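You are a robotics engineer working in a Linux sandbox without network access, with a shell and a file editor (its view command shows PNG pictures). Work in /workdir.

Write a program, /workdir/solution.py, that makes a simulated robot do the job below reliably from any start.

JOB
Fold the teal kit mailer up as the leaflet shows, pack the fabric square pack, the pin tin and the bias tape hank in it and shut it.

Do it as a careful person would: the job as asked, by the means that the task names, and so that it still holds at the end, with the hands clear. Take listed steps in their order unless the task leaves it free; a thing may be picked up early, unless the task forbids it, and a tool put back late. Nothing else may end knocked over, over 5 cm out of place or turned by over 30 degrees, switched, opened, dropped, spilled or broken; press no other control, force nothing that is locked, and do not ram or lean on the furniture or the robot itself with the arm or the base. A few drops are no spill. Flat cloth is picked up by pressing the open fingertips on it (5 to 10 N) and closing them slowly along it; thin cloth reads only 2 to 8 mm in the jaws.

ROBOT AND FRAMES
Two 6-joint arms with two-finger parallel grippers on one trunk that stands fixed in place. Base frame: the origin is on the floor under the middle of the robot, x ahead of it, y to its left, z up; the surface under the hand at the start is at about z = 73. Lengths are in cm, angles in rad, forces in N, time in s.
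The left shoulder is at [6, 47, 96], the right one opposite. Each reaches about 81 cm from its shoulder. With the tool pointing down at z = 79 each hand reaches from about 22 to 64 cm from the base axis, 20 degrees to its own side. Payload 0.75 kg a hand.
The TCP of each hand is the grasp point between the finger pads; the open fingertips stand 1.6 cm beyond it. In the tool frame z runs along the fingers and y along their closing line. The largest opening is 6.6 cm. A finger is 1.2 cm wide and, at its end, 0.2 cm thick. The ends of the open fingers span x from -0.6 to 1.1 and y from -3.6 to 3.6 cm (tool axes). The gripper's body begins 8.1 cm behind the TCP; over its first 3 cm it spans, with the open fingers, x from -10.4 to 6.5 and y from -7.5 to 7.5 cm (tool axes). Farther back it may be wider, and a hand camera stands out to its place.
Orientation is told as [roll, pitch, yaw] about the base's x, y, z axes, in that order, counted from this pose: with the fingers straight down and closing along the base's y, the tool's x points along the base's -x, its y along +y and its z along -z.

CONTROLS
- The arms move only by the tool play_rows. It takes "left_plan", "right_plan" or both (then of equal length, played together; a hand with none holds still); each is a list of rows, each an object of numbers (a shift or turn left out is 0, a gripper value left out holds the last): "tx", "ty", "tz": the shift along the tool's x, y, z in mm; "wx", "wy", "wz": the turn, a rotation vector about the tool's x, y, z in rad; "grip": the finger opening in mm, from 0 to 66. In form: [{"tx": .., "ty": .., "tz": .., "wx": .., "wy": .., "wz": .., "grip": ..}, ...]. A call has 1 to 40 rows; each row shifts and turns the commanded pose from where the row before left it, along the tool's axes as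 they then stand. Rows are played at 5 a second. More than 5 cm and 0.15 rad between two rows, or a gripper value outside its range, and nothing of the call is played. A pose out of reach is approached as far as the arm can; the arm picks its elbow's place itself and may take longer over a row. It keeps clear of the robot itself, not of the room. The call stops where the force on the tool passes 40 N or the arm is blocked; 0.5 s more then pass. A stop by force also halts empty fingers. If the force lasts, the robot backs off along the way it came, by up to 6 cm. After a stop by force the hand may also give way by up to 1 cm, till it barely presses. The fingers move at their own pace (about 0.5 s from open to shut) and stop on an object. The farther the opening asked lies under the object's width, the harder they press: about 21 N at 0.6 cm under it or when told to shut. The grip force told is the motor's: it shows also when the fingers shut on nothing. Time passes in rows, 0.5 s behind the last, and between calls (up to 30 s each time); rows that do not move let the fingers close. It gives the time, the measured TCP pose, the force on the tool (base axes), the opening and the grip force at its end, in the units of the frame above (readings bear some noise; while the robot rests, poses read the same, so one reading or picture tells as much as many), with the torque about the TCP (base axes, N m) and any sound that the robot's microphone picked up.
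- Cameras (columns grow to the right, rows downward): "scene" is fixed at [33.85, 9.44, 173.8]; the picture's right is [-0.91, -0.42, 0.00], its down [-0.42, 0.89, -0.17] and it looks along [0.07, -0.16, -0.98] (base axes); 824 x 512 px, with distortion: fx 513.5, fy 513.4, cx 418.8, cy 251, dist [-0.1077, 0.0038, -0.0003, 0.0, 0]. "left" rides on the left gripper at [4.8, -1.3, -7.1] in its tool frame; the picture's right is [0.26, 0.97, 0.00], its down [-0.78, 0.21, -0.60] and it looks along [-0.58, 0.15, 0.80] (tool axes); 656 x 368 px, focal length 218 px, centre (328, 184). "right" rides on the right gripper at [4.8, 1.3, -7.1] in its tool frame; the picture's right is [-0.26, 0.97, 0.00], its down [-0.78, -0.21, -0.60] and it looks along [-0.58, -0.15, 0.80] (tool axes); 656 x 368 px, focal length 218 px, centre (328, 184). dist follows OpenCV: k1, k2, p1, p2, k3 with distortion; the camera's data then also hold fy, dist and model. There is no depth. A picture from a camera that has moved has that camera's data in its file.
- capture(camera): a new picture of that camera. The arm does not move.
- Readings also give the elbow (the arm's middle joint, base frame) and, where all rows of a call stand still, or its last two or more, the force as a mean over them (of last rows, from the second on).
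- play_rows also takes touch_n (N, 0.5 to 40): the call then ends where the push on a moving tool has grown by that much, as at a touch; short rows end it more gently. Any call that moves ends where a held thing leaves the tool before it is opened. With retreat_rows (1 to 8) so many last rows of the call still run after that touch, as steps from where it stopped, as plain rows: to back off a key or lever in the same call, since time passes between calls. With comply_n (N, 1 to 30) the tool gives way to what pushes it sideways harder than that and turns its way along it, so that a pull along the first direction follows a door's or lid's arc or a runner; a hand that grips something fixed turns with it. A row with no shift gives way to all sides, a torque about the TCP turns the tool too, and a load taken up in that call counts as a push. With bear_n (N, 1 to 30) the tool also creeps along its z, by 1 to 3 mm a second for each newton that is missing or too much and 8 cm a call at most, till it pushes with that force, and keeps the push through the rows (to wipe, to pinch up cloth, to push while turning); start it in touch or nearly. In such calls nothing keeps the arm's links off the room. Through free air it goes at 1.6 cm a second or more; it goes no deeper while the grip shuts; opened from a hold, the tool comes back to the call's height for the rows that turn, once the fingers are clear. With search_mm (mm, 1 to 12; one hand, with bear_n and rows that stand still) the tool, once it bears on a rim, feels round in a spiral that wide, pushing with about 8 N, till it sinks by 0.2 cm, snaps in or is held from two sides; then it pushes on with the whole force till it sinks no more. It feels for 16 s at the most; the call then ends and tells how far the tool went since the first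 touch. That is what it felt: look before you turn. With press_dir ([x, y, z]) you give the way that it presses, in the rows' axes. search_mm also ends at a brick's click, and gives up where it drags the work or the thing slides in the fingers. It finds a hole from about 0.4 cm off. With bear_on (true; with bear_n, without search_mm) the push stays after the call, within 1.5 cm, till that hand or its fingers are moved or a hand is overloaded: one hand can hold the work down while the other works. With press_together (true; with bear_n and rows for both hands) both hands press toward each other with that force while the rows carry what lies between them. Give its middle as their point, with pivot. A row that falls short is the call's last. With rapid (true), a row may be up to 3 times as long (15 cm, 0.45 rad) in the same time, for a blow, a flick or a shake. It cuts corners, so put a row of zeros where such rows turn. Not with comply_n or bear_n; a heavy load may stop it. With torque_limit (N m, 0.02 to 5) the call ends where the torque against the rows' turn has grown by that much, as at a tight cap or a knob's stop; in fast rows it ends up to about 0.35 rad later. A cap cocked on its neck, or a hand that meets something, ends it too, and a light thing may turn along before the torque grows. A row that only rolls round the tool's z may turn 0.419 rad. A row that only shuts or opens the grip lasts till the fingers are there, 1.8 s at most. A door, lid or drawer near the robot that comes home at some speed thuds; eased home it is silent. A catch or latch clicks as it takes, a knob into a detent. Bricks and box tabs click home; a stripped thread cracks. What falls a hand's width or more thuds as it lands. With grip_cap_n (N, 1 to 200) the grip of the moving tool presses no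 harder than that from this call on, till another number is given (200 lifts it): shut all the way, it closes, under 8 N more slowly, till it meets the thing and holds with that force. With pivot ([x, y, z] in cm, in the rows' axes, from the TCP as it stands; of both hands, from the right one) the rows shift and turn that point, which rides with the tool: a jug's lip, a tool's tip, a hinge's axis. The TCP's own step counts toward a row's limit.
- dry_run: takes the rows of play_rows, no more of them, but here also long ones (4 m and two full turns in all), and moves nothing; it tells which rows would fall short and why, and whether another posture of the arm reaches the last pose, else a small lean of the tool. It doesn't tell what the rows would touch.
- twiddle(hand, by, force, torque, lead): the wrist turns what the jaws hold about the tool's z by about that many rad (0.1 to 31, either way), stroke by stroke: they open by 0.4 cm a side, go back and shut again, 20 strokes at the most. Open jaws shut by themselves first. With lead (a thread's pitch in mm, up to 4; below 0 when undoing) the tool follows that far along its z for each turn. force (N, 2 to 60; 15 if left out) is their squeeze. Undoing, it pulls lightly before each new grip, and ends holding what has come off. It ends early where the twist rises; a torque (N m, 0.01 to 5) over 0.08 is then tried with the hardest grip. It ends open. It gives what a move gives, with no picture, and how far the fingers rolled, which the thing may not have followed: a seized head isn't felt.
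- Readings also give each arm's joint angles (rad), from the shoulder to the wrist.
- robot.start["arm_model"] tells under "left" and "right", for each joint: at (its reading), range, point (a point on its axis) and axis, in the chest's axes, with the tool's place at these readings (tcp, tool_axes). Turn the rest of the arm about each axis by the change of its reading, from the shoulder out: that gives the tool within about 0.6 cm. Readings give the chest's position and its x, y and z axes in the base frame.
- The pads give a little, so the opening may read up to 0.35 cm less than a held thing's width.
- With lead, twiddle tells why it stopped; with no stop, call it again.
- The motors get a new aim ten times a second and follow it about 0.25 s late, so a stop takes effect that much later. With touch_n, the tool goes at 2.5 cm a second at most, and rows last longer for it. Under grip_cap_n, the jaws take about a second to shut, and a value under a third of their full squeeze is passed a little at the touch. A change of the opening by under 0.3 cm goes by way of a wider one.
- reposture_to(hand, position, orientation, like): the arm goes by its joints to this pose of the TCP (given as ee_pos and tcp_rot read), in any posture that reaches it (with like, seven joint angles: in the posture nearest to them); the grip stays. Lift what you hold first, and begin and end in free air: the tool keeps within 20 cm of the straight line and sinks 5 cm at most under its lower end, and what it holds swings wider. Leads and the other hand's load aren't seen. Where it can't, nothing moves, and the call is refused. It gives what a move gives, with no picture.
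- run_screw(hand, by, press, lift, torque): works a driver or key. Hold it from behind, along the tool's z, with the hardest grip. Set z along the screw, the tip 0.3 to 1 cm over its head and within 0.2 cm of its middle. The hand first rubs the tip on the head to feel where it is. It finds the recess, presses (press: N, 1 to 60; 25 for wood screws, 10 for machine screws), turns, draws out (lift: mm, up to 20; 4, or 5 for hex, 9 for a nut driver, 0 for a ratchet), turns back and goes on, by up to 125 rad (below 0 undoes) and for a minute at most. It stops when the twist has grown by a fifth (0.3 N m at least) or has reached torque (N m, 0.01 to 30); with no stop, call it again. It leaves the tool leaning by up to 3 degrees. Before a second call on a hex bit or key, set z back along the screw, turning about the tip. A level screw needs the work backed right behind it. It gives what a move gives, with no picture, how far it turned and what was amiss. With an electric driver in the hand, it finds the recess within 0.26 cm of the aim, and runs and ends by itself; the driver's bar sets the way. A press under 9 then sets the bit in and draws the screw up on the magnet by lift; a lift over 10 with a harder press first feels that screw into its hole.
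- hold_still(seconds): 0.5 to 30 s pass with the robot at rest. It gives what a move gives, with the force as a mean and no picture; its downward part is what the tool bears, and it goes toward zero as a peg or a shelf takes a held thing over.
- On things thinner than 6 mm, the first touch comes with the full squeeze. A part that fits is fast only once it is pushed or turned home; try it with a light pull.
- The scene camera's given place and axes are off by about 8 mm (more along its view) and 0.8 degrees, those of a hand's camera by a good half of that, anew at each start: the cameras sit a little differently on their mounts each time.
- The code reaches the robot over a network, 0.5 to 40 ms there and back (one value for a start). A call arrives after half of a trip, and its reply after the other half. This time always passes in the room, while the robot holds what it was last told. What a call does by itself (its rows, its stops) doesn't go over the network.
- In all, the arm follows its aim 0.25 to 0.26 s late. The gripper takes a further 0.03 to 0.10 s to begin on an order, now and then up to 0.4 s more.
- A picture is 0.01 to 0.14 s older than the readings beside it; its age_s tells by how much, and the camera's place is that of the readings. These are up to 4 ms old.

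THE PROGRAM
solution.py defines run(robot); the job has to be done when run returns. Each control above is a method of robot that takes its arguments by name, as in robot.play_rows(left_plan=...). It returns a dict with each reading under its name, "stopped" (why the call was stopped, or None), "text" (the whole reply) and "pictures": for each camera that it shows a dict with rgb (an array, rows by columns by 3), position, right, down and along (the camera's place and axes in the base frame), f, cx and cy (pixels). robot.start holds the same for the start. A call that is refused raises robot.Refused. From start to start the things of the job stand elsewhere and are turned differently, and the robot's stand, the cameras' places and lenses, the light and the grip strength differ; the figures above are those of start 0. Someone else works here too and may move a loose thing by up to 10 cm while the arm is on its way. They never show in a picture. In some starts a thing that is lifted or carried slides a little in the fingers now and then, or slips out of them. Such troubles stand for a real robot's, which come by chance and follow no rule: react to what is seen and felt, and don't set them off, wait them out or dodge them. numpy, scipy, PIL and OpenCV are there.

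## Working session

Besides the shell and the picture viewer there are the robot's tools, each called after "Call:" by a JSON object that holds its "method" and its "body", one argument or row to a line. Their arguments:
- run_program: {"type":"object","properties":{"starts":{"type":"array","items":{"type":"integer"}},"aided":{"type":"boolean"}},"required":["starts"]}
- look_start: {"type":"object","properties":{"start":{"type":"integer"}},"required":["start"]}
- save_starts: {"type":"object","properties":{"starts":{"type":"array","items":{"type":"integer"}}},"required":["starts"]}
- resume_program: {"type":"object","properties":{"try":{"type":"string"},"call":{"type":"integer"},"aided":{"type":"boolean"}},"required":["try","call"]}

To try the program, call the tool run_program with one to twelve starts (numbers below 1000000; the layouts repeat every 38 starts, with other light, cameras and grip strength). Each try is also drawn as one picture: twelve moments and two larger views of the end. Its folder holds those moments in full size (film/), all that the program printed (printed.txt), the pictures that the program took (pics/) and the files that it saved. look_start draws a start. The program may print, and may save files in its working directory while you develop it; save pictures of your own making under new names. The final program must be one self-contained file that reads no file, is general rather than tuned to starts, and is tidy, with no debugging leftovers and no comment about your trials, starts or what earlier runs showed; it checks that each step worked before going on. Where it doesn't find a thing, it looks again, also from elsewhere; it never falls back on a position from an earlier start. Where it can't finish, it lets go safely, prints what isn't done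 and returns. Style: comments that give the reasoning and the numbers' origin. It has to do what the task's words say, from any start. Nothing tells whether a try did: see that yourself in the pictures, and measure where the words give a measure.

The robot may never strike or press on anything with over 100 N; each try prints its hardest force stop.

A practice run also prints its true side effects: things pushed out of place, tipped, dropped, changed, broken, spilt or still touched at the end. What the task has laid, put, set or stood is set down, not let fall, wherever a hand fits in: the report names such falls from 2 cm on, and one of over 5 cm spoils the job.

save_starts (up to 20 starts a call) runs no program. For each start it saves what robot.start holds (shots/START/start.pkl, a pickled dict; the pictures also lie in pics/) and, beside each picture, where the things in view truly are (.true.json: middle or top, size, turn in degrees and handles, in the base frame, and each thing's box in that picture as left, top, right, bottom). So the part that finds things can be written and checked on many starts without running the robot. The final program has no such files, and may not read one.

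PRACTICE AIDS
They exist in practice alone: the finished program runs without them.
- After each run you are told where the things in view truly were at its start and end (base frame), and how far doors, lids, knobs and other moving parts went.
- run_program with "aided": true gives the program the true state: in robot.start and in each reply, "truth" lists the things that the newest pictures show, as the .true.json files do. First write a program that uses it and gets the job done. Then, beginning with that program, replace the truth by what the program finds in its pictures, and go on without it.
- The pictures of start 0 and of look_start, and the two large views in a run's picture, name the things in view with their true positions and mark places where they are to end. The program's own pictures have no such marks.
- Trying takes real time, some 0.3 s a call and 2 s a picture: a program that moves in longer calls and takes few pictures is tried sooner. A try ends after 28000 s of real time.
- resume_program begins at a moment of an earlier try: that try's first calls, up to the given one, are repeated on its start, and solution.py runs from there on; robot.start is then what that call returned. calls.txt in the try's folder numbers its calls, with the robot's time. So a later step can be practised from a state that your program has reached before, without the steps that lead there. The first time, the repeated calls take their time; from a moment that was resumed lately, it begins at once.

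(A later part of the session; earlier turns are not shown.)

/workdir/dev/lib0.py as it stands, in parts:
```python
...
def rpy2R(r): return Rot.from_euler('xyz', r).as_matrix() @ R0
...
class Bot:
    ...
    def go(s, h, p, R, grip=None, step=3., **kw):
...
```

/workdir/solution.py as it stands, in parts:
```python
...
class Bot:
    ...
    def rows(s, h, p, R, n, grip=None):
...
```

View /workdir/tmp/a.png

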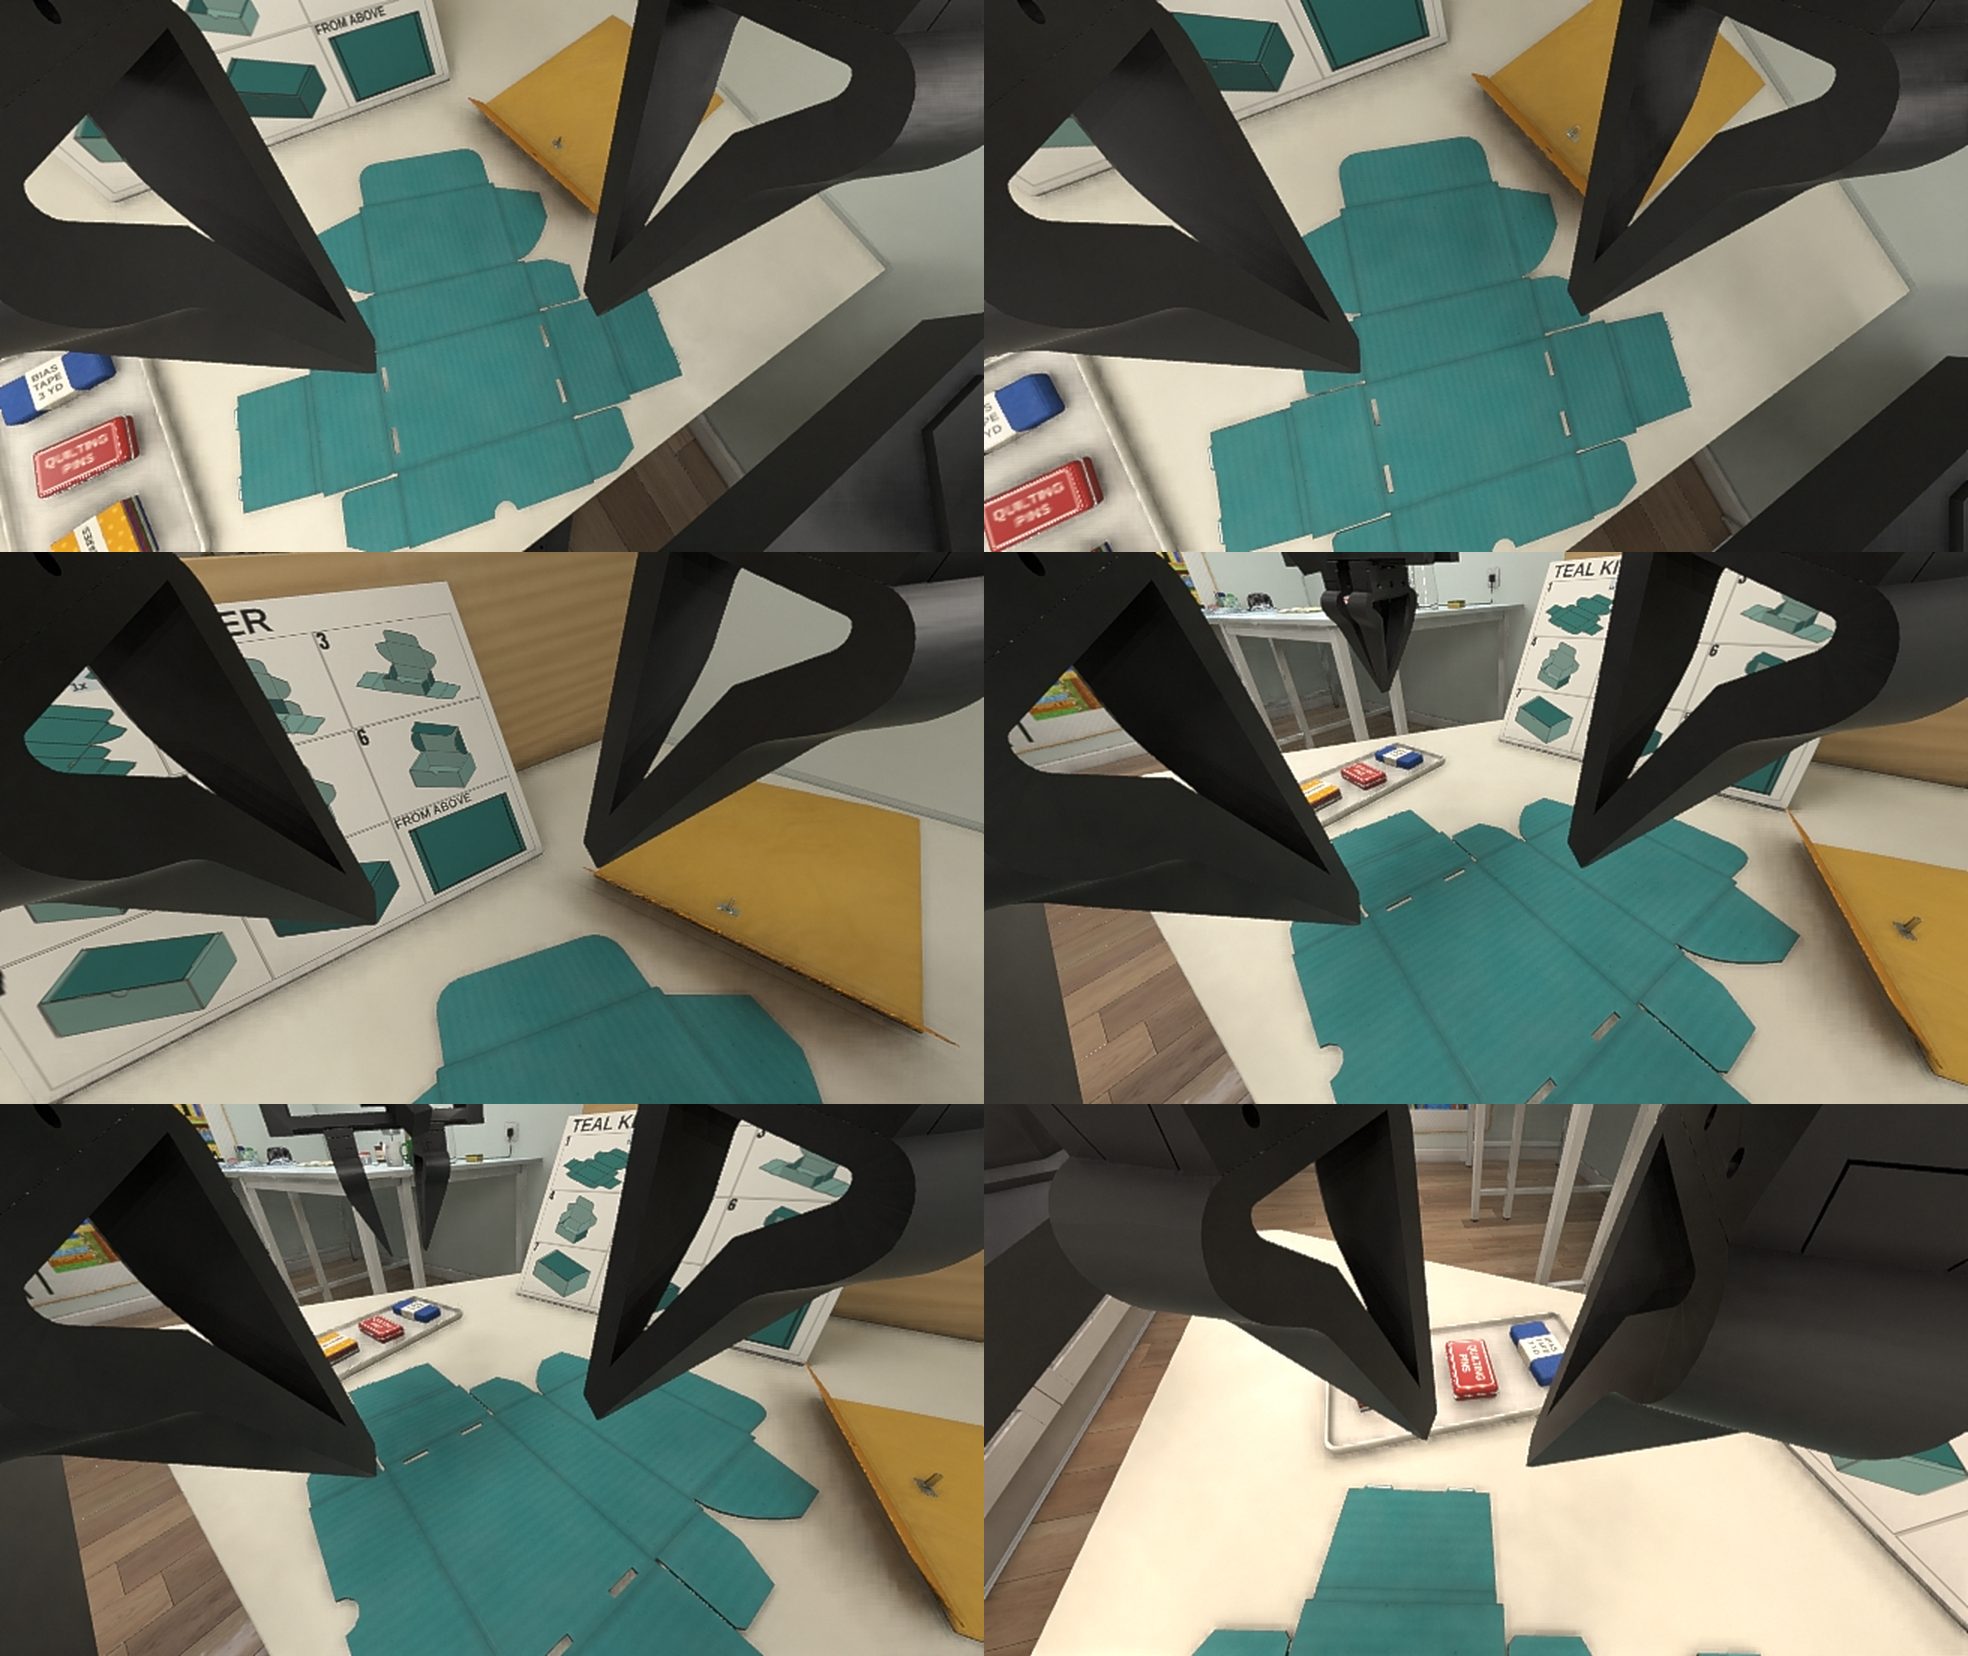

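View /workdir/tmp/b.png

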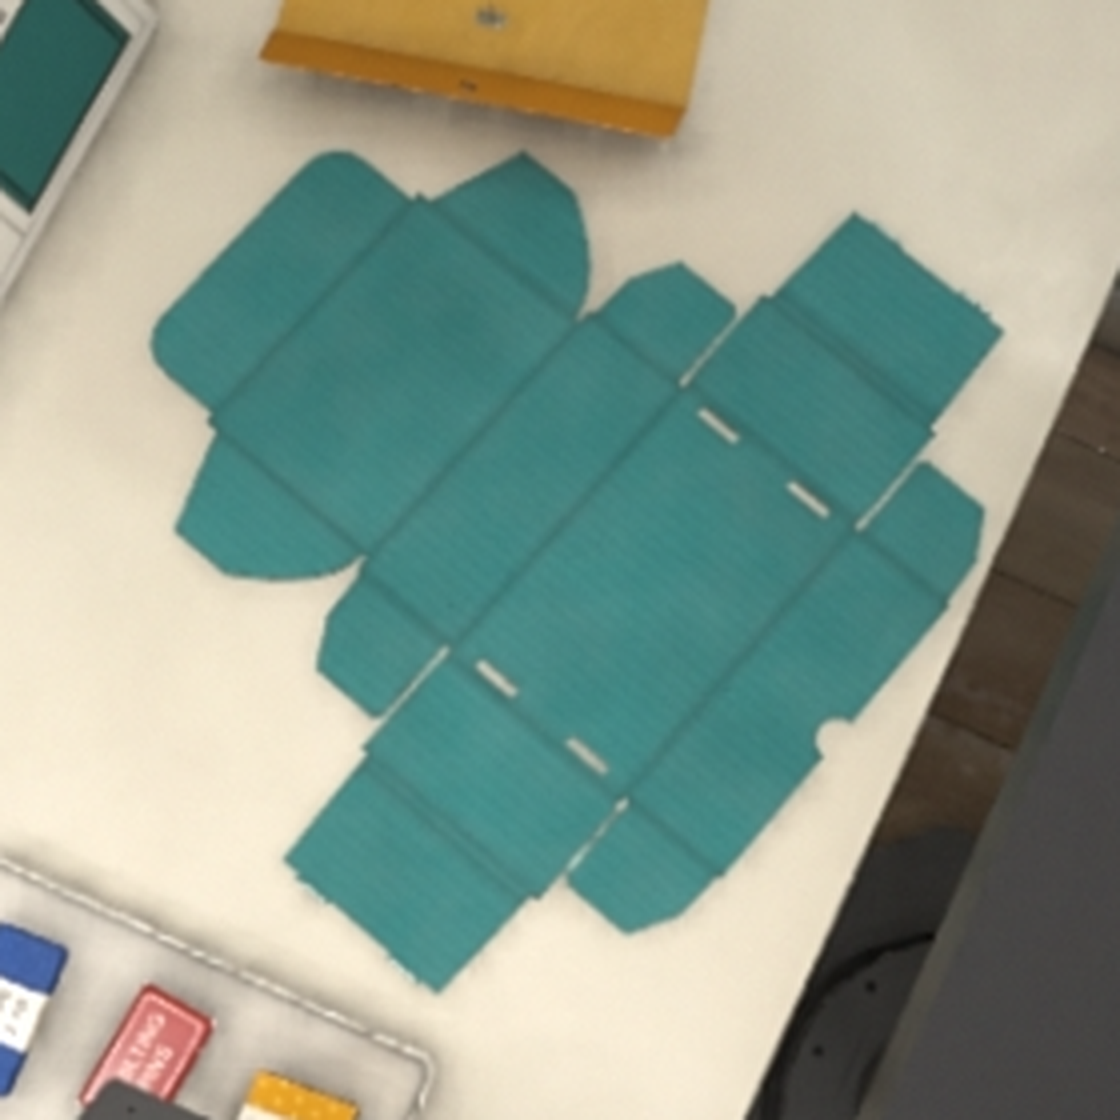

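```bash
cd /workdir; cat > tmp/rect.py <<'E'
import numpy as np, cv2, json, sys
def proj(c,P):
    d=P-np.array(c['position']); z=d@np.array(c['along']); x=d@np.array(c['right'])/z; y=d@np.array(c['down'])/z
    if 'dist' in c:
        k1,k2,p1,p2,k3=c['dist']; r=x*x+y*y; f=1+k1*r+k2*r*r+k3*r**3
        x,y=x*f+2*p1*x*y+p2*(r+2*x*x), y*f+p1*(r+2*y*y)+2*p2*x*y
    return np.stack([c['cx']+c['f']*x,c['cy']+c.get('fy',c['f'])*y],-1)
def rect(n,ctr,ang,s=25,z=73.3):
    c=json.load(open(n+'.json')); im=cv2.imread(n+'.png')
    u=np.arange(32,-15,-1/s); v=np.arange(26,-26,-1/s); U,V=np.meshgrid(u,v,indexing='ij')
    a=np.radians(ang); P=np.stack([ctr[0]+U*np.cos(a)-V*np.sin(a),ctr[1]+U*np.sin(a)+V*np.cos(a),0*U+z],-1)
    q=proj(c,P).astype(np.float32)-0.5
    o=cv2.remap(im,q[...,0],q[...,1],cv2.INTER_CUBIC)
    for k in range(-25,32,5):
        cv2.line(o,(0,int((32-k)*s)),(2000,int((32-k)*s)),(0,0,255),1); cv2.putText(o,str(k),(0,int((32-k)*s)),0,.5,(0,0,255))
        cv2.line(o,(int((26-k)*s),0),(int((26-k)*s),2000),(0,0,255),1); cv2.putText(o,str(k),(int((26-k)*s),12),0,.5,(0,0,255))
    return o
if __name__=='__main__':
    cv2.imwrite('tmp/a.png',rect('runs/003_start0/pics/014_scene',(37,-14),-15))
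    cv2.imwrite('tmp/b.png',rect('runs/003_start0/pics/004_right',(37,-14),-15))
E
python3 tmp/rect.py
```

```text
(no output)
```

View /workdir/tmp/a.png

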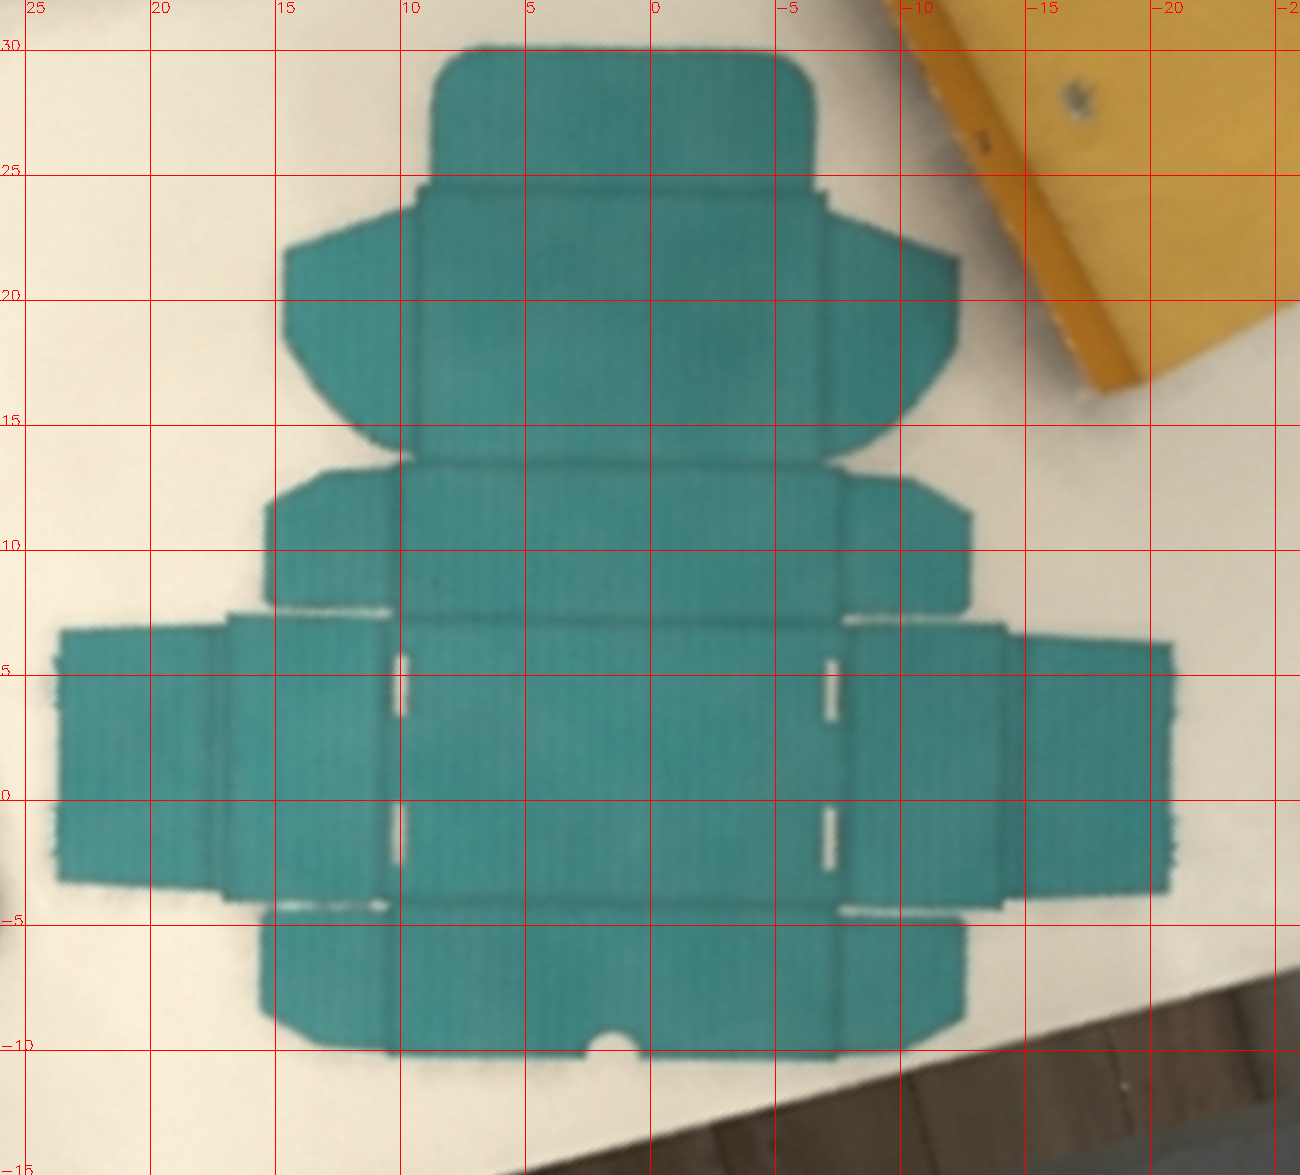

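View /workdir/tmp/b.png

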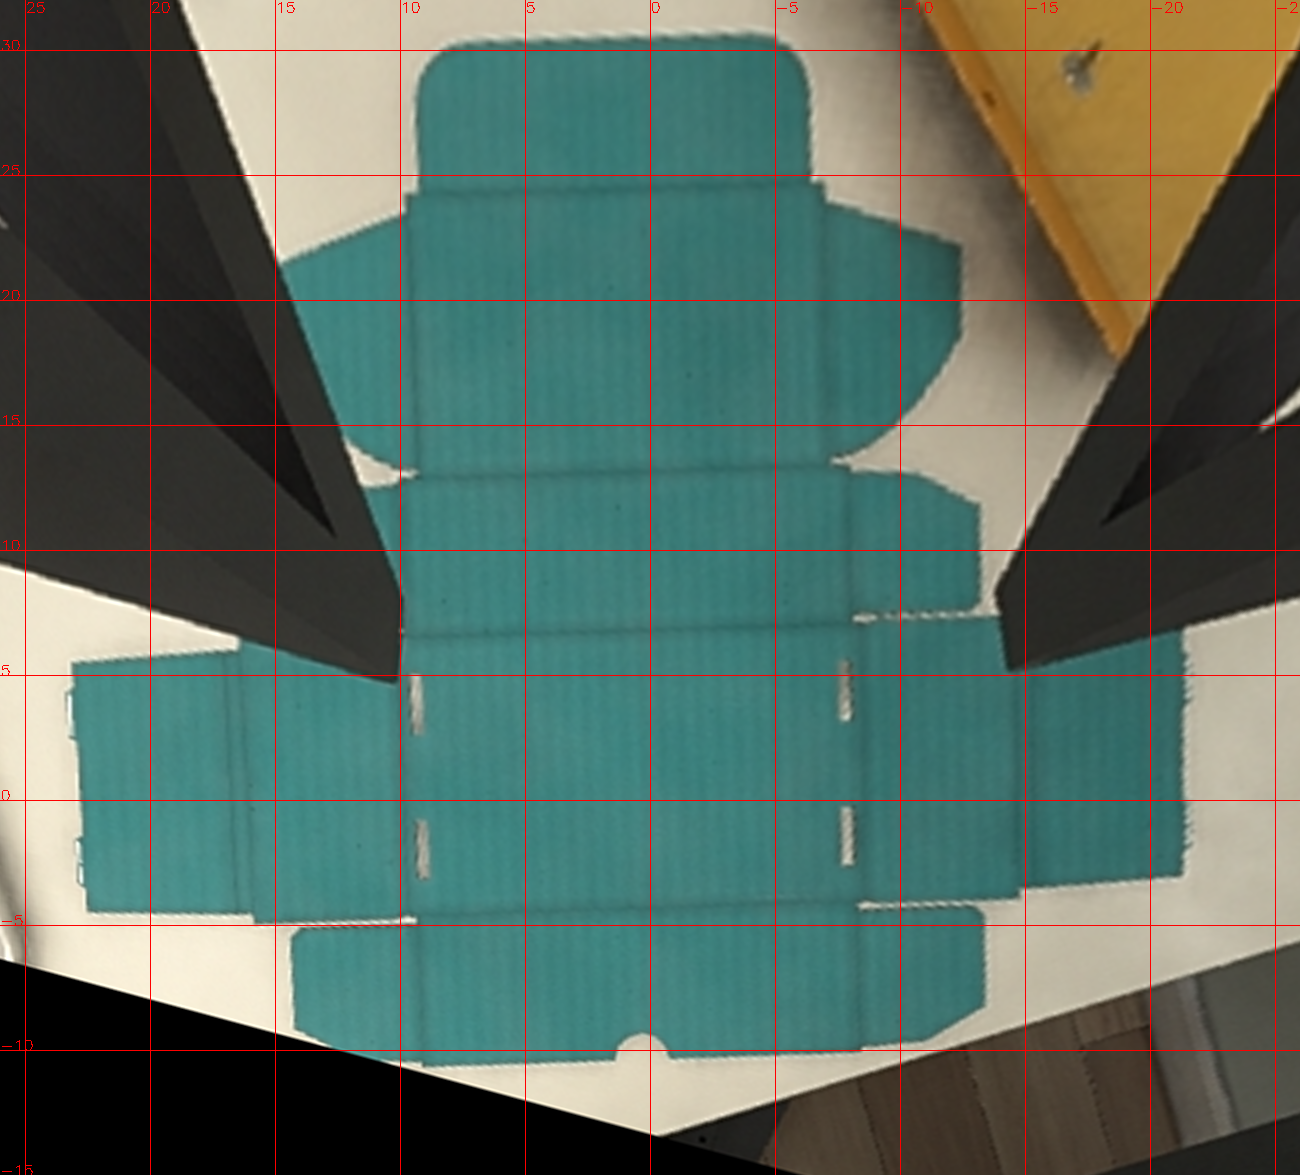

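```bash
cd /workdir; cat > dev/e1.py <<'E'
def run(robot):
    b = Bot(robot)
    def sh(r): print('   ', [l for l in r['text'].split('\n') if not any(k in l for k in ('ee_pos','tcp_rot','ft_force','moment','grip_w','finger_f','joint','elbow','chest','t: '))], list(r['pictures'].keys()))
    R = rpy2R([0, 0, 0])
    sh(b.go('right', [35, -42, 95], R, grip=0))
    for i in range(3): sh(b.go('right', [35, -42, 95], R))
    for i in range(3):
        sh(b.go('right', [39, -40, 90], R)); sh(b.go('right', [35, -42, 90], R))
    sh(b.go('right', [35, -42, 78], R))
    for z in (77, 76, 75.5, 75, 74.5, 74, 73.5, 73, 72.5, 72, 72, 73, 74, 75, 76, 78): sh(b.go('right', [35, -42, z], R))
    sh(b.go('right', [35, -42, 72], R, step=.5, touch_n=4))
    sh(b.go('right', [35, -42, 72], R))
    sh(b.go('right', [35, -42, 76], R))
    sh(b.go('left', [45, 2, 90], rpy2R([0, 0, 0]), grip=0))
    sh(b.go('left', [45, 2, 90], rpy2R([0, 0, 0]), grip=0))
    sh(b.go('left', [35, 2, 90], rpy2R([0, 0, 0]), grip=0))
    sh(b.go('left', [35, 12, 90], rpy2R([0, 0, 0]), grip=0))
    print(robot.dry_run(left_plan=[dict(ty=-300)]))
    print(robot.dry_run(left_plan=[dict(tx=300)]))
    print(robot.hold_still(seconds=1)['text'])
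    print([x for x in dir(robot) if not x.startswith('_')])
    try: print(robot.play_rows(left_plan=[dict(tz=100)]))
    except robot.Refused as e: print('refused', e)
E
cat dev/lib0.py dev/e1.py > solution.py
```

```text
(no output)
```

Call:
{"method": "run_program", "body": {
  "starts": [0]
}}

```text
start 0: the program ran to its end; ended at 35 s after 38 calls; force stops 2, the hardest at 45 N; side effects: none; picture: runs/004_start0/film.png
truly, at the start (base frame, cm): teal kit mailer middle [37.0, -14.0, 73.1], turned -105.0 degrees; fabric square pack middle [41.3, 18.1, 74.2], turned -85.0 degrees; teal kit mailer inside top [37.4, -14.1, 73.3], turned -105.0 degrees; pin tin middle [49.1, 17.9, 74.2], turned -94.0 degrees; bias tape hank middle [56.6, 18.7, 74.2], turned -86.0 degrees; notions tray middle [48.8, 18.3, 73.6], turned -89.0 degrees; teal kit mailer front wall middle [28.5, -11.7, 73.1], turned to 0.0 degrees (shut 90.0, open 0.0); teal kit mailer left front ear middle [31.6, -0.6, 73.1], turned to -0.0 degrees (shut 90.0, open 0.0); teal kit mailer left outer wall middle [40.3, -1.9, 73.1], turned to -0.0 degrees (shut 90.0, open 0.0); teal kit mailer left wall top middle [41.2, 1.5, 73.1], turned to 0.0 degrees (shut 90.0, open 0.0); teal kit mailer back wall middle [45.5, -16.3, 73.1], turned to -0.0 degrees (shut 90.0, open 0.0); teal kit mailer left back ear middle [48.4, -5.1, 73.1], turned to 0.0 degrees (shut 90.0, open 0.0); teal kit mailer left inner wall middle [42.1, 4.8, 73.1], turned to 0.0 degrees (shut 90.0, open 0.0); teal kit mailer right front ear middle [25.6, -22.8, 73.1], turned to -0.0 degrees (shut 90.0, open 0.0); teal kit mailer right outer wall middle [33.7, -26.0, 73.1], turned to -0.0 degrees (shut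 90.0, open 0.0); teal kit mailer right back ear middle [42.3, -27.3, 73.1], turned to 0.0 degrees (shut 90.0, open 0.0)
truly, at the end (base frame, cm): teal kit mailer middle [37.0, -14.0, 73.1], turned -105.0 degrees; fabric square pack middle [41.3, 18.1, 74.2], turned -85.0 degrees; teal kit mailer inside top [37.4, -14.1, 73.3], turned -105.0 degrees; pin tin middle [49.1, 17.9, 74.2], turned -94.0 degrees; bias tape hank middle [56.6, 18.7, 74.2], turned -86.0 degrees; teal kit mailer right inner wall middle [31.9, -32.7, 73.1], turned to 0.0 degrees (shut 90.0, open 0.0); teal kit mailer right wall top middle [32.8, -29.4, 73.1], turned to 0.0 degrees (shut 90.0, open 0.0); teal kit mailer right outer wall middle [33.7, -26.0, 73.1], turned to -0.0 degrees (shut 90.0, open 0.0); teal kit mailer left inner wall middle [42.1, 4.8, 73.1], turned to 0.0 degrees (shut 90.0, open 0.0); teal kit mailer right back ear middle [42.3, -27.3, 73.1], turned to 0.0 degrees (shut 90.0, open 0.0); teal kit mailer left wall top middle [41.2, 1.5, 73.1], turned to 0.0 degrees (shut 90.0, open 0.0); teal kit mailer left front ear middle [31.6, -0.6, 73.1], turned to -0.0 degrees (shut 90.0, open 0.0); notions tray middle [48.8, 18.3, 73.6], turned -89.0 degrees; teal kit mailer left outer wall middle [40.3, -1.9, 73.1], turned to -0.0 degrees (shut 90.0, open 0.0); teal kit mailer right lid wing middle [51.1, -28.7, 73.1], turned to 0.0 degrees (shut 90.0, open 0.0); teal kit mailer right front ear middle [25.6, -22.8, 73.1], turned to -0.0 degrees (shut 90.0, open 0.0)
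truly, parts that move: teal kit mailer front wall turns from 90 (shut) to 0 (open) degrees: 0 at the start, 0 to 0 on the way, 0 at the end; teal kit mailer left front ear turns from 90 (shut) to 0 (open) degrees: -0 at the start, -0 to -0 on the way, -0 at the end; teal kit mailer left outer wall turns from 90 (shut) to 0 (open) degrees: -0 at the start, -0 to -0 on the way, -0 at the end; teal kit mailer left wall top turns from 90 (shut) to 0 (open) degrees: 0 at the start, 0 to 0 on the way, 0 at the end; teal kit mailer back wall turns from 90 (shut) to 0 (open) degrees: -0 at the start, -0 to -0 on the way, -0 at the end; teal kit mailer left back ear turns from 90 (shut) to 0 (open) degrees: 0 at the start, 0 to 0 on the way, 0 at the end; teal kit mailer left inner wall turns from 90 (shut) to 0 (open) degrees: 0 at the start, 0 to 0 on the way, 0 at the end; teal kit mailer right front ear turns from 90 (shut) to 0 (open) degrees: -0 at the start, -0 to -0 on the way, -0 at the end
]
right want [ 35 -42  72] err [-0.16  0.31  7.78] rot [ 0.01 -0.   -0.  ] F [1.1, -0.9, -5.0] None t 26.3
    ['left_mean force: [-0.17, 0.25, 0.06]', 'right_mean force: [2.17, 0.43, -5.32]', 'stops so far: 2, the hardest at 45 N'] []
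right want [ 35 -42  76] err [-0.45  0.28  7.58] rot [ 0.01  0.01 -0.  ] F [-0.6, -0.5, -5.3] None t 27.3
    ['stops so far: 2, the hardest at 45 N'] []
left want [45  2 90] err [0.13 1.15 0.33] rot [ 0.01 -0.    0.  ] F [-5.0, 6.1, 0.8] None t 29.7
    ['left hand out of reach, approached as far as the arm can: row 8 (row 8: the arm is stretched; short by 1.0 cm and 0.0 rad)', 'stops so far: 2, the hardest at 45 N'] []
left want [45  2 90] err [0.14 1.14 0.33] rot [ 0.01 -0.    0.  ] F [-4.3, 6.0, 1.4] None t 30.4
    ['left_mean force: [-5.07, 5.59, 0.98]', 'right_mean force: [0.06, -0.26, -5.58]', 'stops so far: 2, the hardest at 45 N'] []
left want [35  2 90] err [ 0.07  1.2  -0.86] rot [ 0.02  0.   -0.  ] F [9.6, -14.1, -0.9] None t 31.9
    ['stops so far: 2, the hardest at 45 N'] []
left want [35 12 90] err [-0.01  0.87 -0.28] rot [0.02 0.   0.  ] F [7.3, -10.2, -0.5] None t 33.2
    ['stops so far: 2, the hardest at 45 N'] []
{'stopped': None, 'text': 'left hand would fall short: row 1 (row 1: the arm is stretched; short by 12.9 cm and 0.0 rad; no clear posture reaches the last pose from here)', 'left hand would fall short': 'row 1 (row 1: the arm is stretched; short by 12.9 cm and 0.0 rad; no clear posture reaches the last pose from here)', 'pictures': {}}
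{'stopped': None, 'text': 'every row is in reach', 'every row is in reach': '', 'pictures': {}}
t: 34.7
left_ee_pos: [34.95, 12.92, 89.69]
left_tcp_rot: [0.016, 0.002, 0.002]
left_ft_force: [7.0, -10.5, -1.4]
left_mean force: [7.67, -9.87, -1.38]
left_moment: [0.09, 0.08, 0.19]
left_grip_width: 0.03
left_finger_force: 16.7
left_joint angles: [0.871, 0.405, 0.0, 1.562, -0.009, 1.189, 0.874]
left_elbow: [17.23, 33.92, 121.11]
right_ee_pos: [34.67, -41.74, 83.73]
right_tcp_rot: [0.014, 0.004, -0.002]
right_ft_force: [0.2, -0.2, -4.7]
right_mean force: [0.51, -0.08, -4.79]
right_moment: [0.02, -0.13, 0.05]
right_grip_width: 0.0
right_finger_force: 0.1
right_joint angles: [0.171, 0.084, 0.0, 2.295, 0.021, 0.764, 0.157]
right_elbow: [14.24, -45.75, 125.59]
chest position: [0.02, -0.0, 96.01]
chest axes: [[1.0, 0.0, 0.0], [0.0, 1.0, 0.0], [0.0, 0.0, 1.0]]
stops so far: 2, the hardest at 45 N
['Refused', 'start']
refused row 1 steps farther than a row can; nothing moved
```

```bash
cd /workdir; cut -c1-700 $(ls -d runs/* | tail -1)/printed.txt
```

```text
right want [ 35 -42  95] err [ 0.08  0.25 -0.13] rot [ 0.01  0.01 -0.  ] F [7.1, 3.2, 0.3] None t 3.0
    [] []
right want [ 35 -42  95] err [ 0.06  0.23 -0.11] rot [ 0.01  0.01 -0.  ] F [7.5, 3.2, 1.3] None t 3.7
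    ['left_mean force: [-0.56, 0.72, 0.02]', 'right_mean force: [8.15, 2.83, 0.42]'] []
right want [ 35 -42  95] err [ 0.05  0.23 -0.11] rot [ 0.01  0.01 -0.  ] F [7.3, 3.2, 0.7] None t 4.5
    ['left_mean force: [-0.16, 0.11, -0.13]', 'right_mean force: [7.66, 2.86, 0.54]'] []
right want [ 35 -42  95] err [ 0.04  0.22 -0.12] rot [ 0.01  0.01 -0.  ] F [7.8, 2.8, 0.4] None t 5.2
    ['left_mean force: [-0.33, 0.23, -0.45]', 'right_mean force: [7.54, 2.59, 0.05]'] []
right want [ 39 -40  90] err [-0.27 -0.11 -0.09] rot [ 0.01  0.01 -0.  ] F [-7.3, -2.7, -0.3] None t 6.3
    [] []
right want [ 35 -42  90] err [ 0.14  0.4  -0.27] rot [ 0.01  0.01 -0.  ] F [7.3, 2.8, -0.1] None t 7.2
    [] []
right want [ 39 -40  90] err [-0.23  0.03 -0.21] rot [ 0.01  0.   -0.  ] F [-6.3, -3.3, -0.7] None t 8.2
    [] []
right want [ 35 -42  90] err [ 0.13  0.46 -0.2 ] rot [ 0.01  0.01 -0.  ] F [7.6, 2.5, -0.8] None t 9.1
    [] []
right want [ 39 -40  90] err [-0.27 -0.08 -0.09] rot [ 0.01  0.   -0.  ] F [-7.2, -3.5, -0.3] None t 10.0
    [] []
right want [ 35 -42  90] err [-0.02  0.33 -0.18] rot [ 0.01  0.01 -0.  ] F [7.2, 2.6, -0.4] None t 11.0
    [] []
right want [ 35 -42  78] err [0.14 0.32 0.33] rot [ 0.02 -0.01 -0.  ] F [0.8, 0.5, 2.1] None t 12.3
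    [] []
right want [ 35 -42  77] err [0.17 0.35 0.25] rot [ 0.02 -0.01 -0.  ] F [-0.2, 0.4, 3.7] None t 13.0
    [] []
right want [ 35 -42  76] err [0.11 0.35 0.2 ] rot [ 0.02 -0.   -0.01] F [-1.5, -0.2, 3.3] None t 13.8
    [] []
right want [ 35.  -42.   75.5] err [0.04 0.32 0.14] rot [ 0.02 -0.   -0.01] F [-2.4, -1.2, 3.5] None t 14.5
    [] []
right want [ 35 -42  75] err [0.05 0.35 0.16] rot [ 0.02 -0.   -0.01] F [-2.9, -0.3, 3.9] None t 15.2
    [] []
right want [ 35.  -42.   74.5] err [0.01 0.35 0.1 ] rot [ 0.02 -0.   -0.01] F [-2.1, -1.9, 3.4] None t 15.9
    [] []
right want [ 35 -42  74] err [0.05 0.32 0.56] rot [ 0.02 -0.   -0.01] F [-6.2, -2.8, 20.1] None t 16.7
    [] []
right want [ 35.  -42.   73.5] err [0.13 0.46 1.1 ] rot [ 0.02 -0.01 -0.01] F [0.6, 1.8, 1.3] stopped in row 1 (right hand): the force on the tool passed its limit at 40 N (the readings are from after the stop); the commanded pose is now the measured one t 17.8
    ['stops so far: 1, the hardest at 40 N', 'stopped in row 1 (right hand): the force on the tool passed its limit at 40 N (the readings are from after the stop); the commanded pose is now the measured one'] []
right want [ 35 -42  73] err [0.16 0.4  1.56] rot [ 0.02 -0.01 -0.01] F [-4.2, -0.9, 17.8] None t 18.5
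    ['stops so far: 1, the hardest at 40 N'] []
right want [ 35.  -42.   72.5] err [0.18 0.39 2.03] rot [ 0.02 -0.01 -0.01] F [-9.0, -2.8, 33.4] None t 19.2
    ['stops so far: 1, the hardest at 40 N'] []
right want [ 35 -42  72] err [0.15 0.4  2.58] rot [ 0.02 -0.01 -0.01] F [1.3, 0.8, 4.0] stopped in row 1 (right hand): the force on the tool passed its limit at 45 N (the readings are from after the stop); the commanded pose is now the measured one t 20.1
    ['stops so far: 2, the hardest at 45 N', 'stopped in row 1 (right hand): the force on the tool passed its limit at 45 N (the readings are from after the stop); the commanded pose is now the measured one'] []
right want [ 35 -42  72] err [0.15 0.4  2.58] rot [ 0.02 -0.01 -0.01] F [0.3, 0.1, 4.5] None t 20.8
    ['left_mean force: [0.1, 0.24, -0.15]', 'right_mean force: [0.36, 0.77, 4.08]', 'stops so far: 2, the hardest at 45 N'] []
right want [ 35 -42  73] err [0.07 0.36 2.19] rot [ 0.02 -0.   -0.01] F [4.7, 0.6, -6.0] None t 21.6
    ['stops so far: 2, the hardest at 45 N'] []
right want [ 35 -42  74] err [0.04 0.33 2.17] rot [ 0.02 -0.   -0.01] F [3.2, -0.9, -5.7] None t 22.3
    ['stops so far: 2, the hardest at 45 N'] []
right want [ 35 -42  75] err [-0.02  0.33  2.18] rot [ 0.02 -0.   -0.01] F [1.9, -0.6, -6.3] None t 23.0
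    ['stops so far: 2, the hardest at 45 N'] []
right want [ 35 -42  76] err [-0.04  0.31  2.14] rot [ 0.02 -0.   -0.  ] F [2.8, -0.5, -6.6] None t 23.8
    ['stops so far: 2, the hardest at 45 N'] []
right want [ 35 -42  78] err [-0.33  0.26  2.01] rot [ 0.01  0.   -0.01] F [-1.0, -1.0, -6.0] None t 24.5
    ['stops so far: 2, the hardest at 45 N'] []
right want [ 35 -42  72] err [-0.14  0.32  7.78] rot [ 0.02 -0.   -0.  ] F [5.1, -0.2, -6.0] stopped in row 3 (right hand): the force on the tool changed by as much as was asked; the commanded pose now lies on the row's line, as far along as the tool got t 25.6
    ['stops so far: 2, the hardest at 45 N', "stopped in row 3 (right hand): the force on the tool changed by as much as was asked; the commanded pose now lies on the row's line, as far along as the tool got"] []
right want [ 35 -42  72] err [-0.16  0.31  7.78] rot [ 0.01 -0.   -0.  ] F [1.1, -0.9, -5.0] None t 26.3
    ['left_mean force: [-0.17, 0.25, 0.06]', 'right_mean force: [2.17, 0.43, -5.32]', 'stops so far: 2, the hardest at 45 N'] []
right want [ 35 -42  76] err [-0.45  0.28  7.58] rot [ 0.01  0.01 -0.  ] F [-0.6, -0.5, -5.3] None t 27.3
    ['stops so far: 2, the hardest at 45 N'] []
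left want [45  2 90] err [0.13 1.15 0.33] rot [ 0.01 -0.    0.  ] F [-5.0, 6.1, 0.8] None t 29.7
    ['left hand out of reach, approached as far as the arm can: row 8 (row 8: the arm is stretched; short by 1.0 cm and 0.0 rad)', 'stops so far: 2, the hardest at 45 N'] []
left want [45  2 90] err [0.14 1.14 0.33] rot [ 0.01 -0.    0.  ] F [-4.3, 6.0, 1.4] None t 30.4
    ['left_mean force: [-5.07, 5.59, 0.98]', 'right_mean force: [0.06, -0.26, -5.58]', 'stops so far: 2, the hardest at 45 N'] []
left want [35  2 90] err [ 0.07  1.2  -0.86] rot [ 0.02  0.   -0.  ] F [9.6, -14.1, -0.9] None t 31.9
    ['stops so far: 2, the hardest at 45 N'] []
left want [35 12 90] err [-0.01  0.87 -0.28] rot [0.02 0.   0.  ] F [7.3, -10.2, -0.5] None t 33.2
    ['stops so far: 2, the hardest at 45 N'] []
{'stopped': None, 'text': 'left hand would fall short: row 1 (row 1: the arm is stretched; short by 12.9 cm and 0.0 rad; no clear posture reaches the last pose from here)', 'left hand would fall short': 'row 1 (row 1: the arm is stretched; short by 12.9 cm and 0.0 rad; no clear posture reaches the last pose from here)', 'pictures': {}}
{'stopped': None, 'text': 'every row is in reach', 'every row is in reach': '', 'pictures': {}}
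t: 34.7
left_ee_pos: [34.95, 12.92, 89.69]
left_tcp_rot: [0.016, 0.002, 0.002]
left_ft_force: [7.0, -10.5, -1.4]
left_mean force: [7.67, -9.87, -1.38]
left_moment: [0.09, 0.08, 0.19]
left_grip_width: 0.03
left_finger_force: 16.7
left_joint angles: [0.871, 0.405, 0.0, 1.562, -0.009, 1.189, 0.874]
left_elbow: [17.23, 33.92, 121.11]
right_ee_pos: [34.67, -41.74, 83.73]
right_tcp_rot: [0.014, 0.004, -0.002]
right_ft_force: [0.2, -0.2, -4.7]
right_mean force: [0.51, -0.08, -4.79]
right_moment: [0.02, -0.13, 0.05]
right_grip_width: 0.0
right_finger_force: 0.1
right_joint angles: [0.171, 0.084, 0.0, 2.295, 0.021, 0.764, 0.157]
right_elbow: [14.24, -45.75, 125.59]
chest position: [0.02, -0.0, 96.01]
chest axes: [[1.0, 0.0, 0.0], [0.0, 1.0, 0.0], [0.0, 0.0, 1.0]]
stops so far: 2, the hardest at 45 N
['Refused', 'start']
refused row 1 steps farther than a row can; nothing moved
```

```bash
cd /workdir; cat > dev/lib0.py <<'E'
import numpy as np, cv2, json, pickle, time
from scipy.spatial.transform import Rotation as Rot
np.set_printoptions(precision=2, suppress=True, linewidth=160)
R0 = np.diag([-1., 1., -1.])
A = lambda *a: np.array(a if len(a) > 1 else a[0], float)
def unit(v): return A(v) / np.linalg.norm(v)
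def rpy2R(r): return Rot.from_euler('xyz', r).as_matrix() @ R0
def R2rpy(R): return Rot.from_matrix(R @ R0.T).as_euler('xyz')
def rotv(v): return Rot.from_rotvec(v).as_matrix()
def Rx(d): return rotv([np.radians(d), 0, 0])
def Ry(d): return rotv([0, np.radians(d), 0])
def Rz(d): return rotv([0, 0, np.radians(d)])
def ori(yaw=0, du=0, dv=0):
    """tool turned by yaw about the vertical, then leaned so that its body moves toward +u by du deg, +v by dv deg"""
    return rotv(np.radians([-dv, du, 0])) @ Rz(yaw) @ R0
TIP = A(0, 0, 1.6)
class Bot:
    def __init__(s, robot):
        s.r = robot; s.last = robot.start
        s.cmd = {h: s.pose(h) for h in ('left', 'right')}
        s.O = np.zeros(3); s.B = np.eye(3); s.verbose = True
    def frame(s, o, deg): s.O = A(o); s.B = Rz(deg)
    def pose(s, h): return np.array(s.last[h + '_ee_pos']), rpy2R(s.last[h + '_tcp_rot'])
    def tip(s, h, cmd=False):
        p, R = s.cmd[h] if cmd else s.pose(h); return s.B.T @ (p + R @ TIP - s.O), s.B.T @ R
    def expand(s, h, pts, step):
        p0, Ra = s.tip(h, True); out = []
        for w in pts:
            p = A(w[0]); R = Ra if len(w) < 2 or w[1] is None else w[1]; g = w[2] if len(w) > 2 else None
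            rv = Rot.from_matrix(Ra.T @ R).as_rotvec()
            n = int(max(1, np.ceil(np.linalg.norm(p - p0) / step - 1e-6), np.ceil(np.linalg.norm(rv) / .13)))
            for i in range(1, n + 1): out.append((p0 + (p - p0) * i / n, Ra @ rotv(rv * i / n), g))
            p0, Ra = p, R
        return out
    def play(s, paths, step=3., **kw):
        ex = {h: s.expand(h, p, step) for h, p in paths.items()}
        n = max(len(e) for e in ex.values())
        for e in ex.values(): e += [e[-1]] * (n - len(e))
        for k in range(0, n, 40):
            plans = {}
            for h, e in ex.items():
                pc, Rc = s.cmd[h]; rows = []
                for p, R, g in e[k:k + 40]:
                    R = s.B @ R; p = s.O + s.B @ p - R @ TIP
                    d = Rc.T @ (p - pc) * 10; w = Rot.from_matrix(Rc.T @ R).as_rotvec()
                    row = dict(zip(('tx', 'ty', 'tz', 'wx', 'wy', 'wz'), map(float, [*d, *w])))
                    if g is not None: row['grip'] = float(g)
                    rows.append(row); pc, Rc = p, R
                plans[h + '_plan'] = rows; s.cmd[h] = (pc, Rc)
            s.last = s.r.play_rows(**plans, **kw)
            notes = [l for l in s.last['text'].split('\n') if not any(k in l for k in ('ee_pos','tcp_rot','ft_force','moment','grip_w','finger_f','joint angles','joints allow','elbow:','chest','mean force','stops so far')) and not l.startswith('t: ')]
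            for h in ex:
                if s.verbose:
                    q, Q = s.tip(h); p, R = s.tip(h, True)
                    print(f"{s.last['t']:.1f}", h[0], p, 'err', q - p, 'rot', np.degrees(Rot.from_matrix(Q @ R.T).as_rotvec()).round(0), 'F', s.B.T @ A(s.last[h + '_ft_force']), 'g', s.last[h + '_grip_width'], *notes)
                if s.last['stopped'] or any(h in l and ('reach' in l or 'clear' in l) for l in notes): s.cmd[h] = s.pose(h)
            if s.last['stopped']: break
        return s.last
    def go(s, h, *pts, **kw): return s.play({h: pts}, **kw)
    def look(s, cam='scene'):
        r = s.r.capture(camera=cam); s.show(r); return r
    def show(s, r):
        o = ''
        for t in r.get('truth') or []:
            n = t['name'].replace('teal kit mailer', '').strip()
            if 'now' in t:
                if abs(t['now']) > .5: o += f"{n}={t['now']:.0f} "
            elif n == '': o += f"box {s.B.T @ (A(t['centre']) - s.O)} yaw {t['yaw'] + 90} tilt {t['tilt']} | "
        print('   TRUTH', o)
E
cat > dev/e1.py <<'E'
def run(robot):
    b = Bot(robot)
    b.go('left', ([38, 8, 86], ori(0), 0))
    b.go('right', ([38, -12, 88], ori(90, 0, -35), 66))
    b.go('right', ([38, -4, 88], ori(90, 0, -35), 66))
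    b.look('right')
    b.go('left', ([38, 8, 86], ori(90), 0)); b.look('right'); b.look('left')
    b.go('left', ([38, 8, 86], ori(90), 30)); b.look('right')
    b.go('right', ([38, -16, 92], ori(90, 0, -45), 66)); b.look('right')
    b.go('left', ([38, 8, 86], ori(0), 66)); b.look('right')
    b.go('right', ([38, -26, 92], ori(90, 0, -45), 66))
    b.go('left', ([40, 0, 90], ori(-90, 0, 88), 66)); b.look('scene')
    b.go('left', ([40, 0, 90], ori(0, 0, 88), 66)); b.look('scene')
E
cat dev/lib0.py dev/e1.py > solution.py; cat > tmp/last.sh <<'E'
#!/bin/bash
cut -c1-${1:-260} $(ls -d /workdir/runs/* | tail -1)/printed.txt
E
cat > tmp/mont.py <<'E'
import sys,glob,os
from PIL import Image, ImageDraw
# mont.py [run] [filter] [cols] [scale] [from] [to]
a=sys.argv[1:]+[None]*6
d=sorted(glob.glob('/workdir/runs/*'))[-1] if a[0] in (None,'-') else sorted(glob.glob(f'/workdir/runs/{a[0]}*'))[0]
fl=sorted(f for f in glob.glob(d+'/pics/*.png') if (a[1] in (None,'-') or a[1] in os.path.basename(f)) and not os.path.basename(f).startswith('000'))
fl=fl[int(a[4] or 0):int(a[5] or 999)]
c=int(a[2] or 3); s=float(a[3] or 1); w,h=int(656*s),int(368*s)
W=Image.new('RGB',(w*c,h*((len(fl)+c-1)//c)))
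for j,f in enumerate(fl):
    im=Image.open(f).convert('RGB')
    if 'scene' in f:
        import json,numpy as np
        cam=json.load(open(f[:-3]+'json')); ctr=np.array(eval(os.environ.get('CTR','[38,-14,78]')))
        q=ctr-cam['position']; z=q@cam['along']; x=cam['cx']+cam['f']*(q@cam['right'])/z; y=cam['cy']+cam['f']*(q@cam['down'])/z
        ang=np.degrees(np.arctan2(cam['right'][0],-cam['down'][0])); k=float(os.environ.get('Z',200))
        im=im.rotate(ang,Image.BICUBIC,center=(x,y)).crop((x-k,y-k*368/656,x+k,y+k*368/656))
    else: im=im.rotate(180)
    im=im.resize((w,h),Image.LANCZOS); ImageDraw.Draw(im).text((3,3),os.path.basename(f),fill=(255,255,0)); W.paste(im,(w*(j%c),h*(j//c)))
W.save('/workdir/tmp/a.png'); print(d,len(fl))
E
chmod +x tmp/last.sh; python3 -c "import mujoco" ; python3 -c "import matplotlib"
```

```text
Traceback (most recent call last):
  File "<string>", line 1, in <module>
    import matplotlib
ModuleNotFoundError: No module named 'matplotlib'
```

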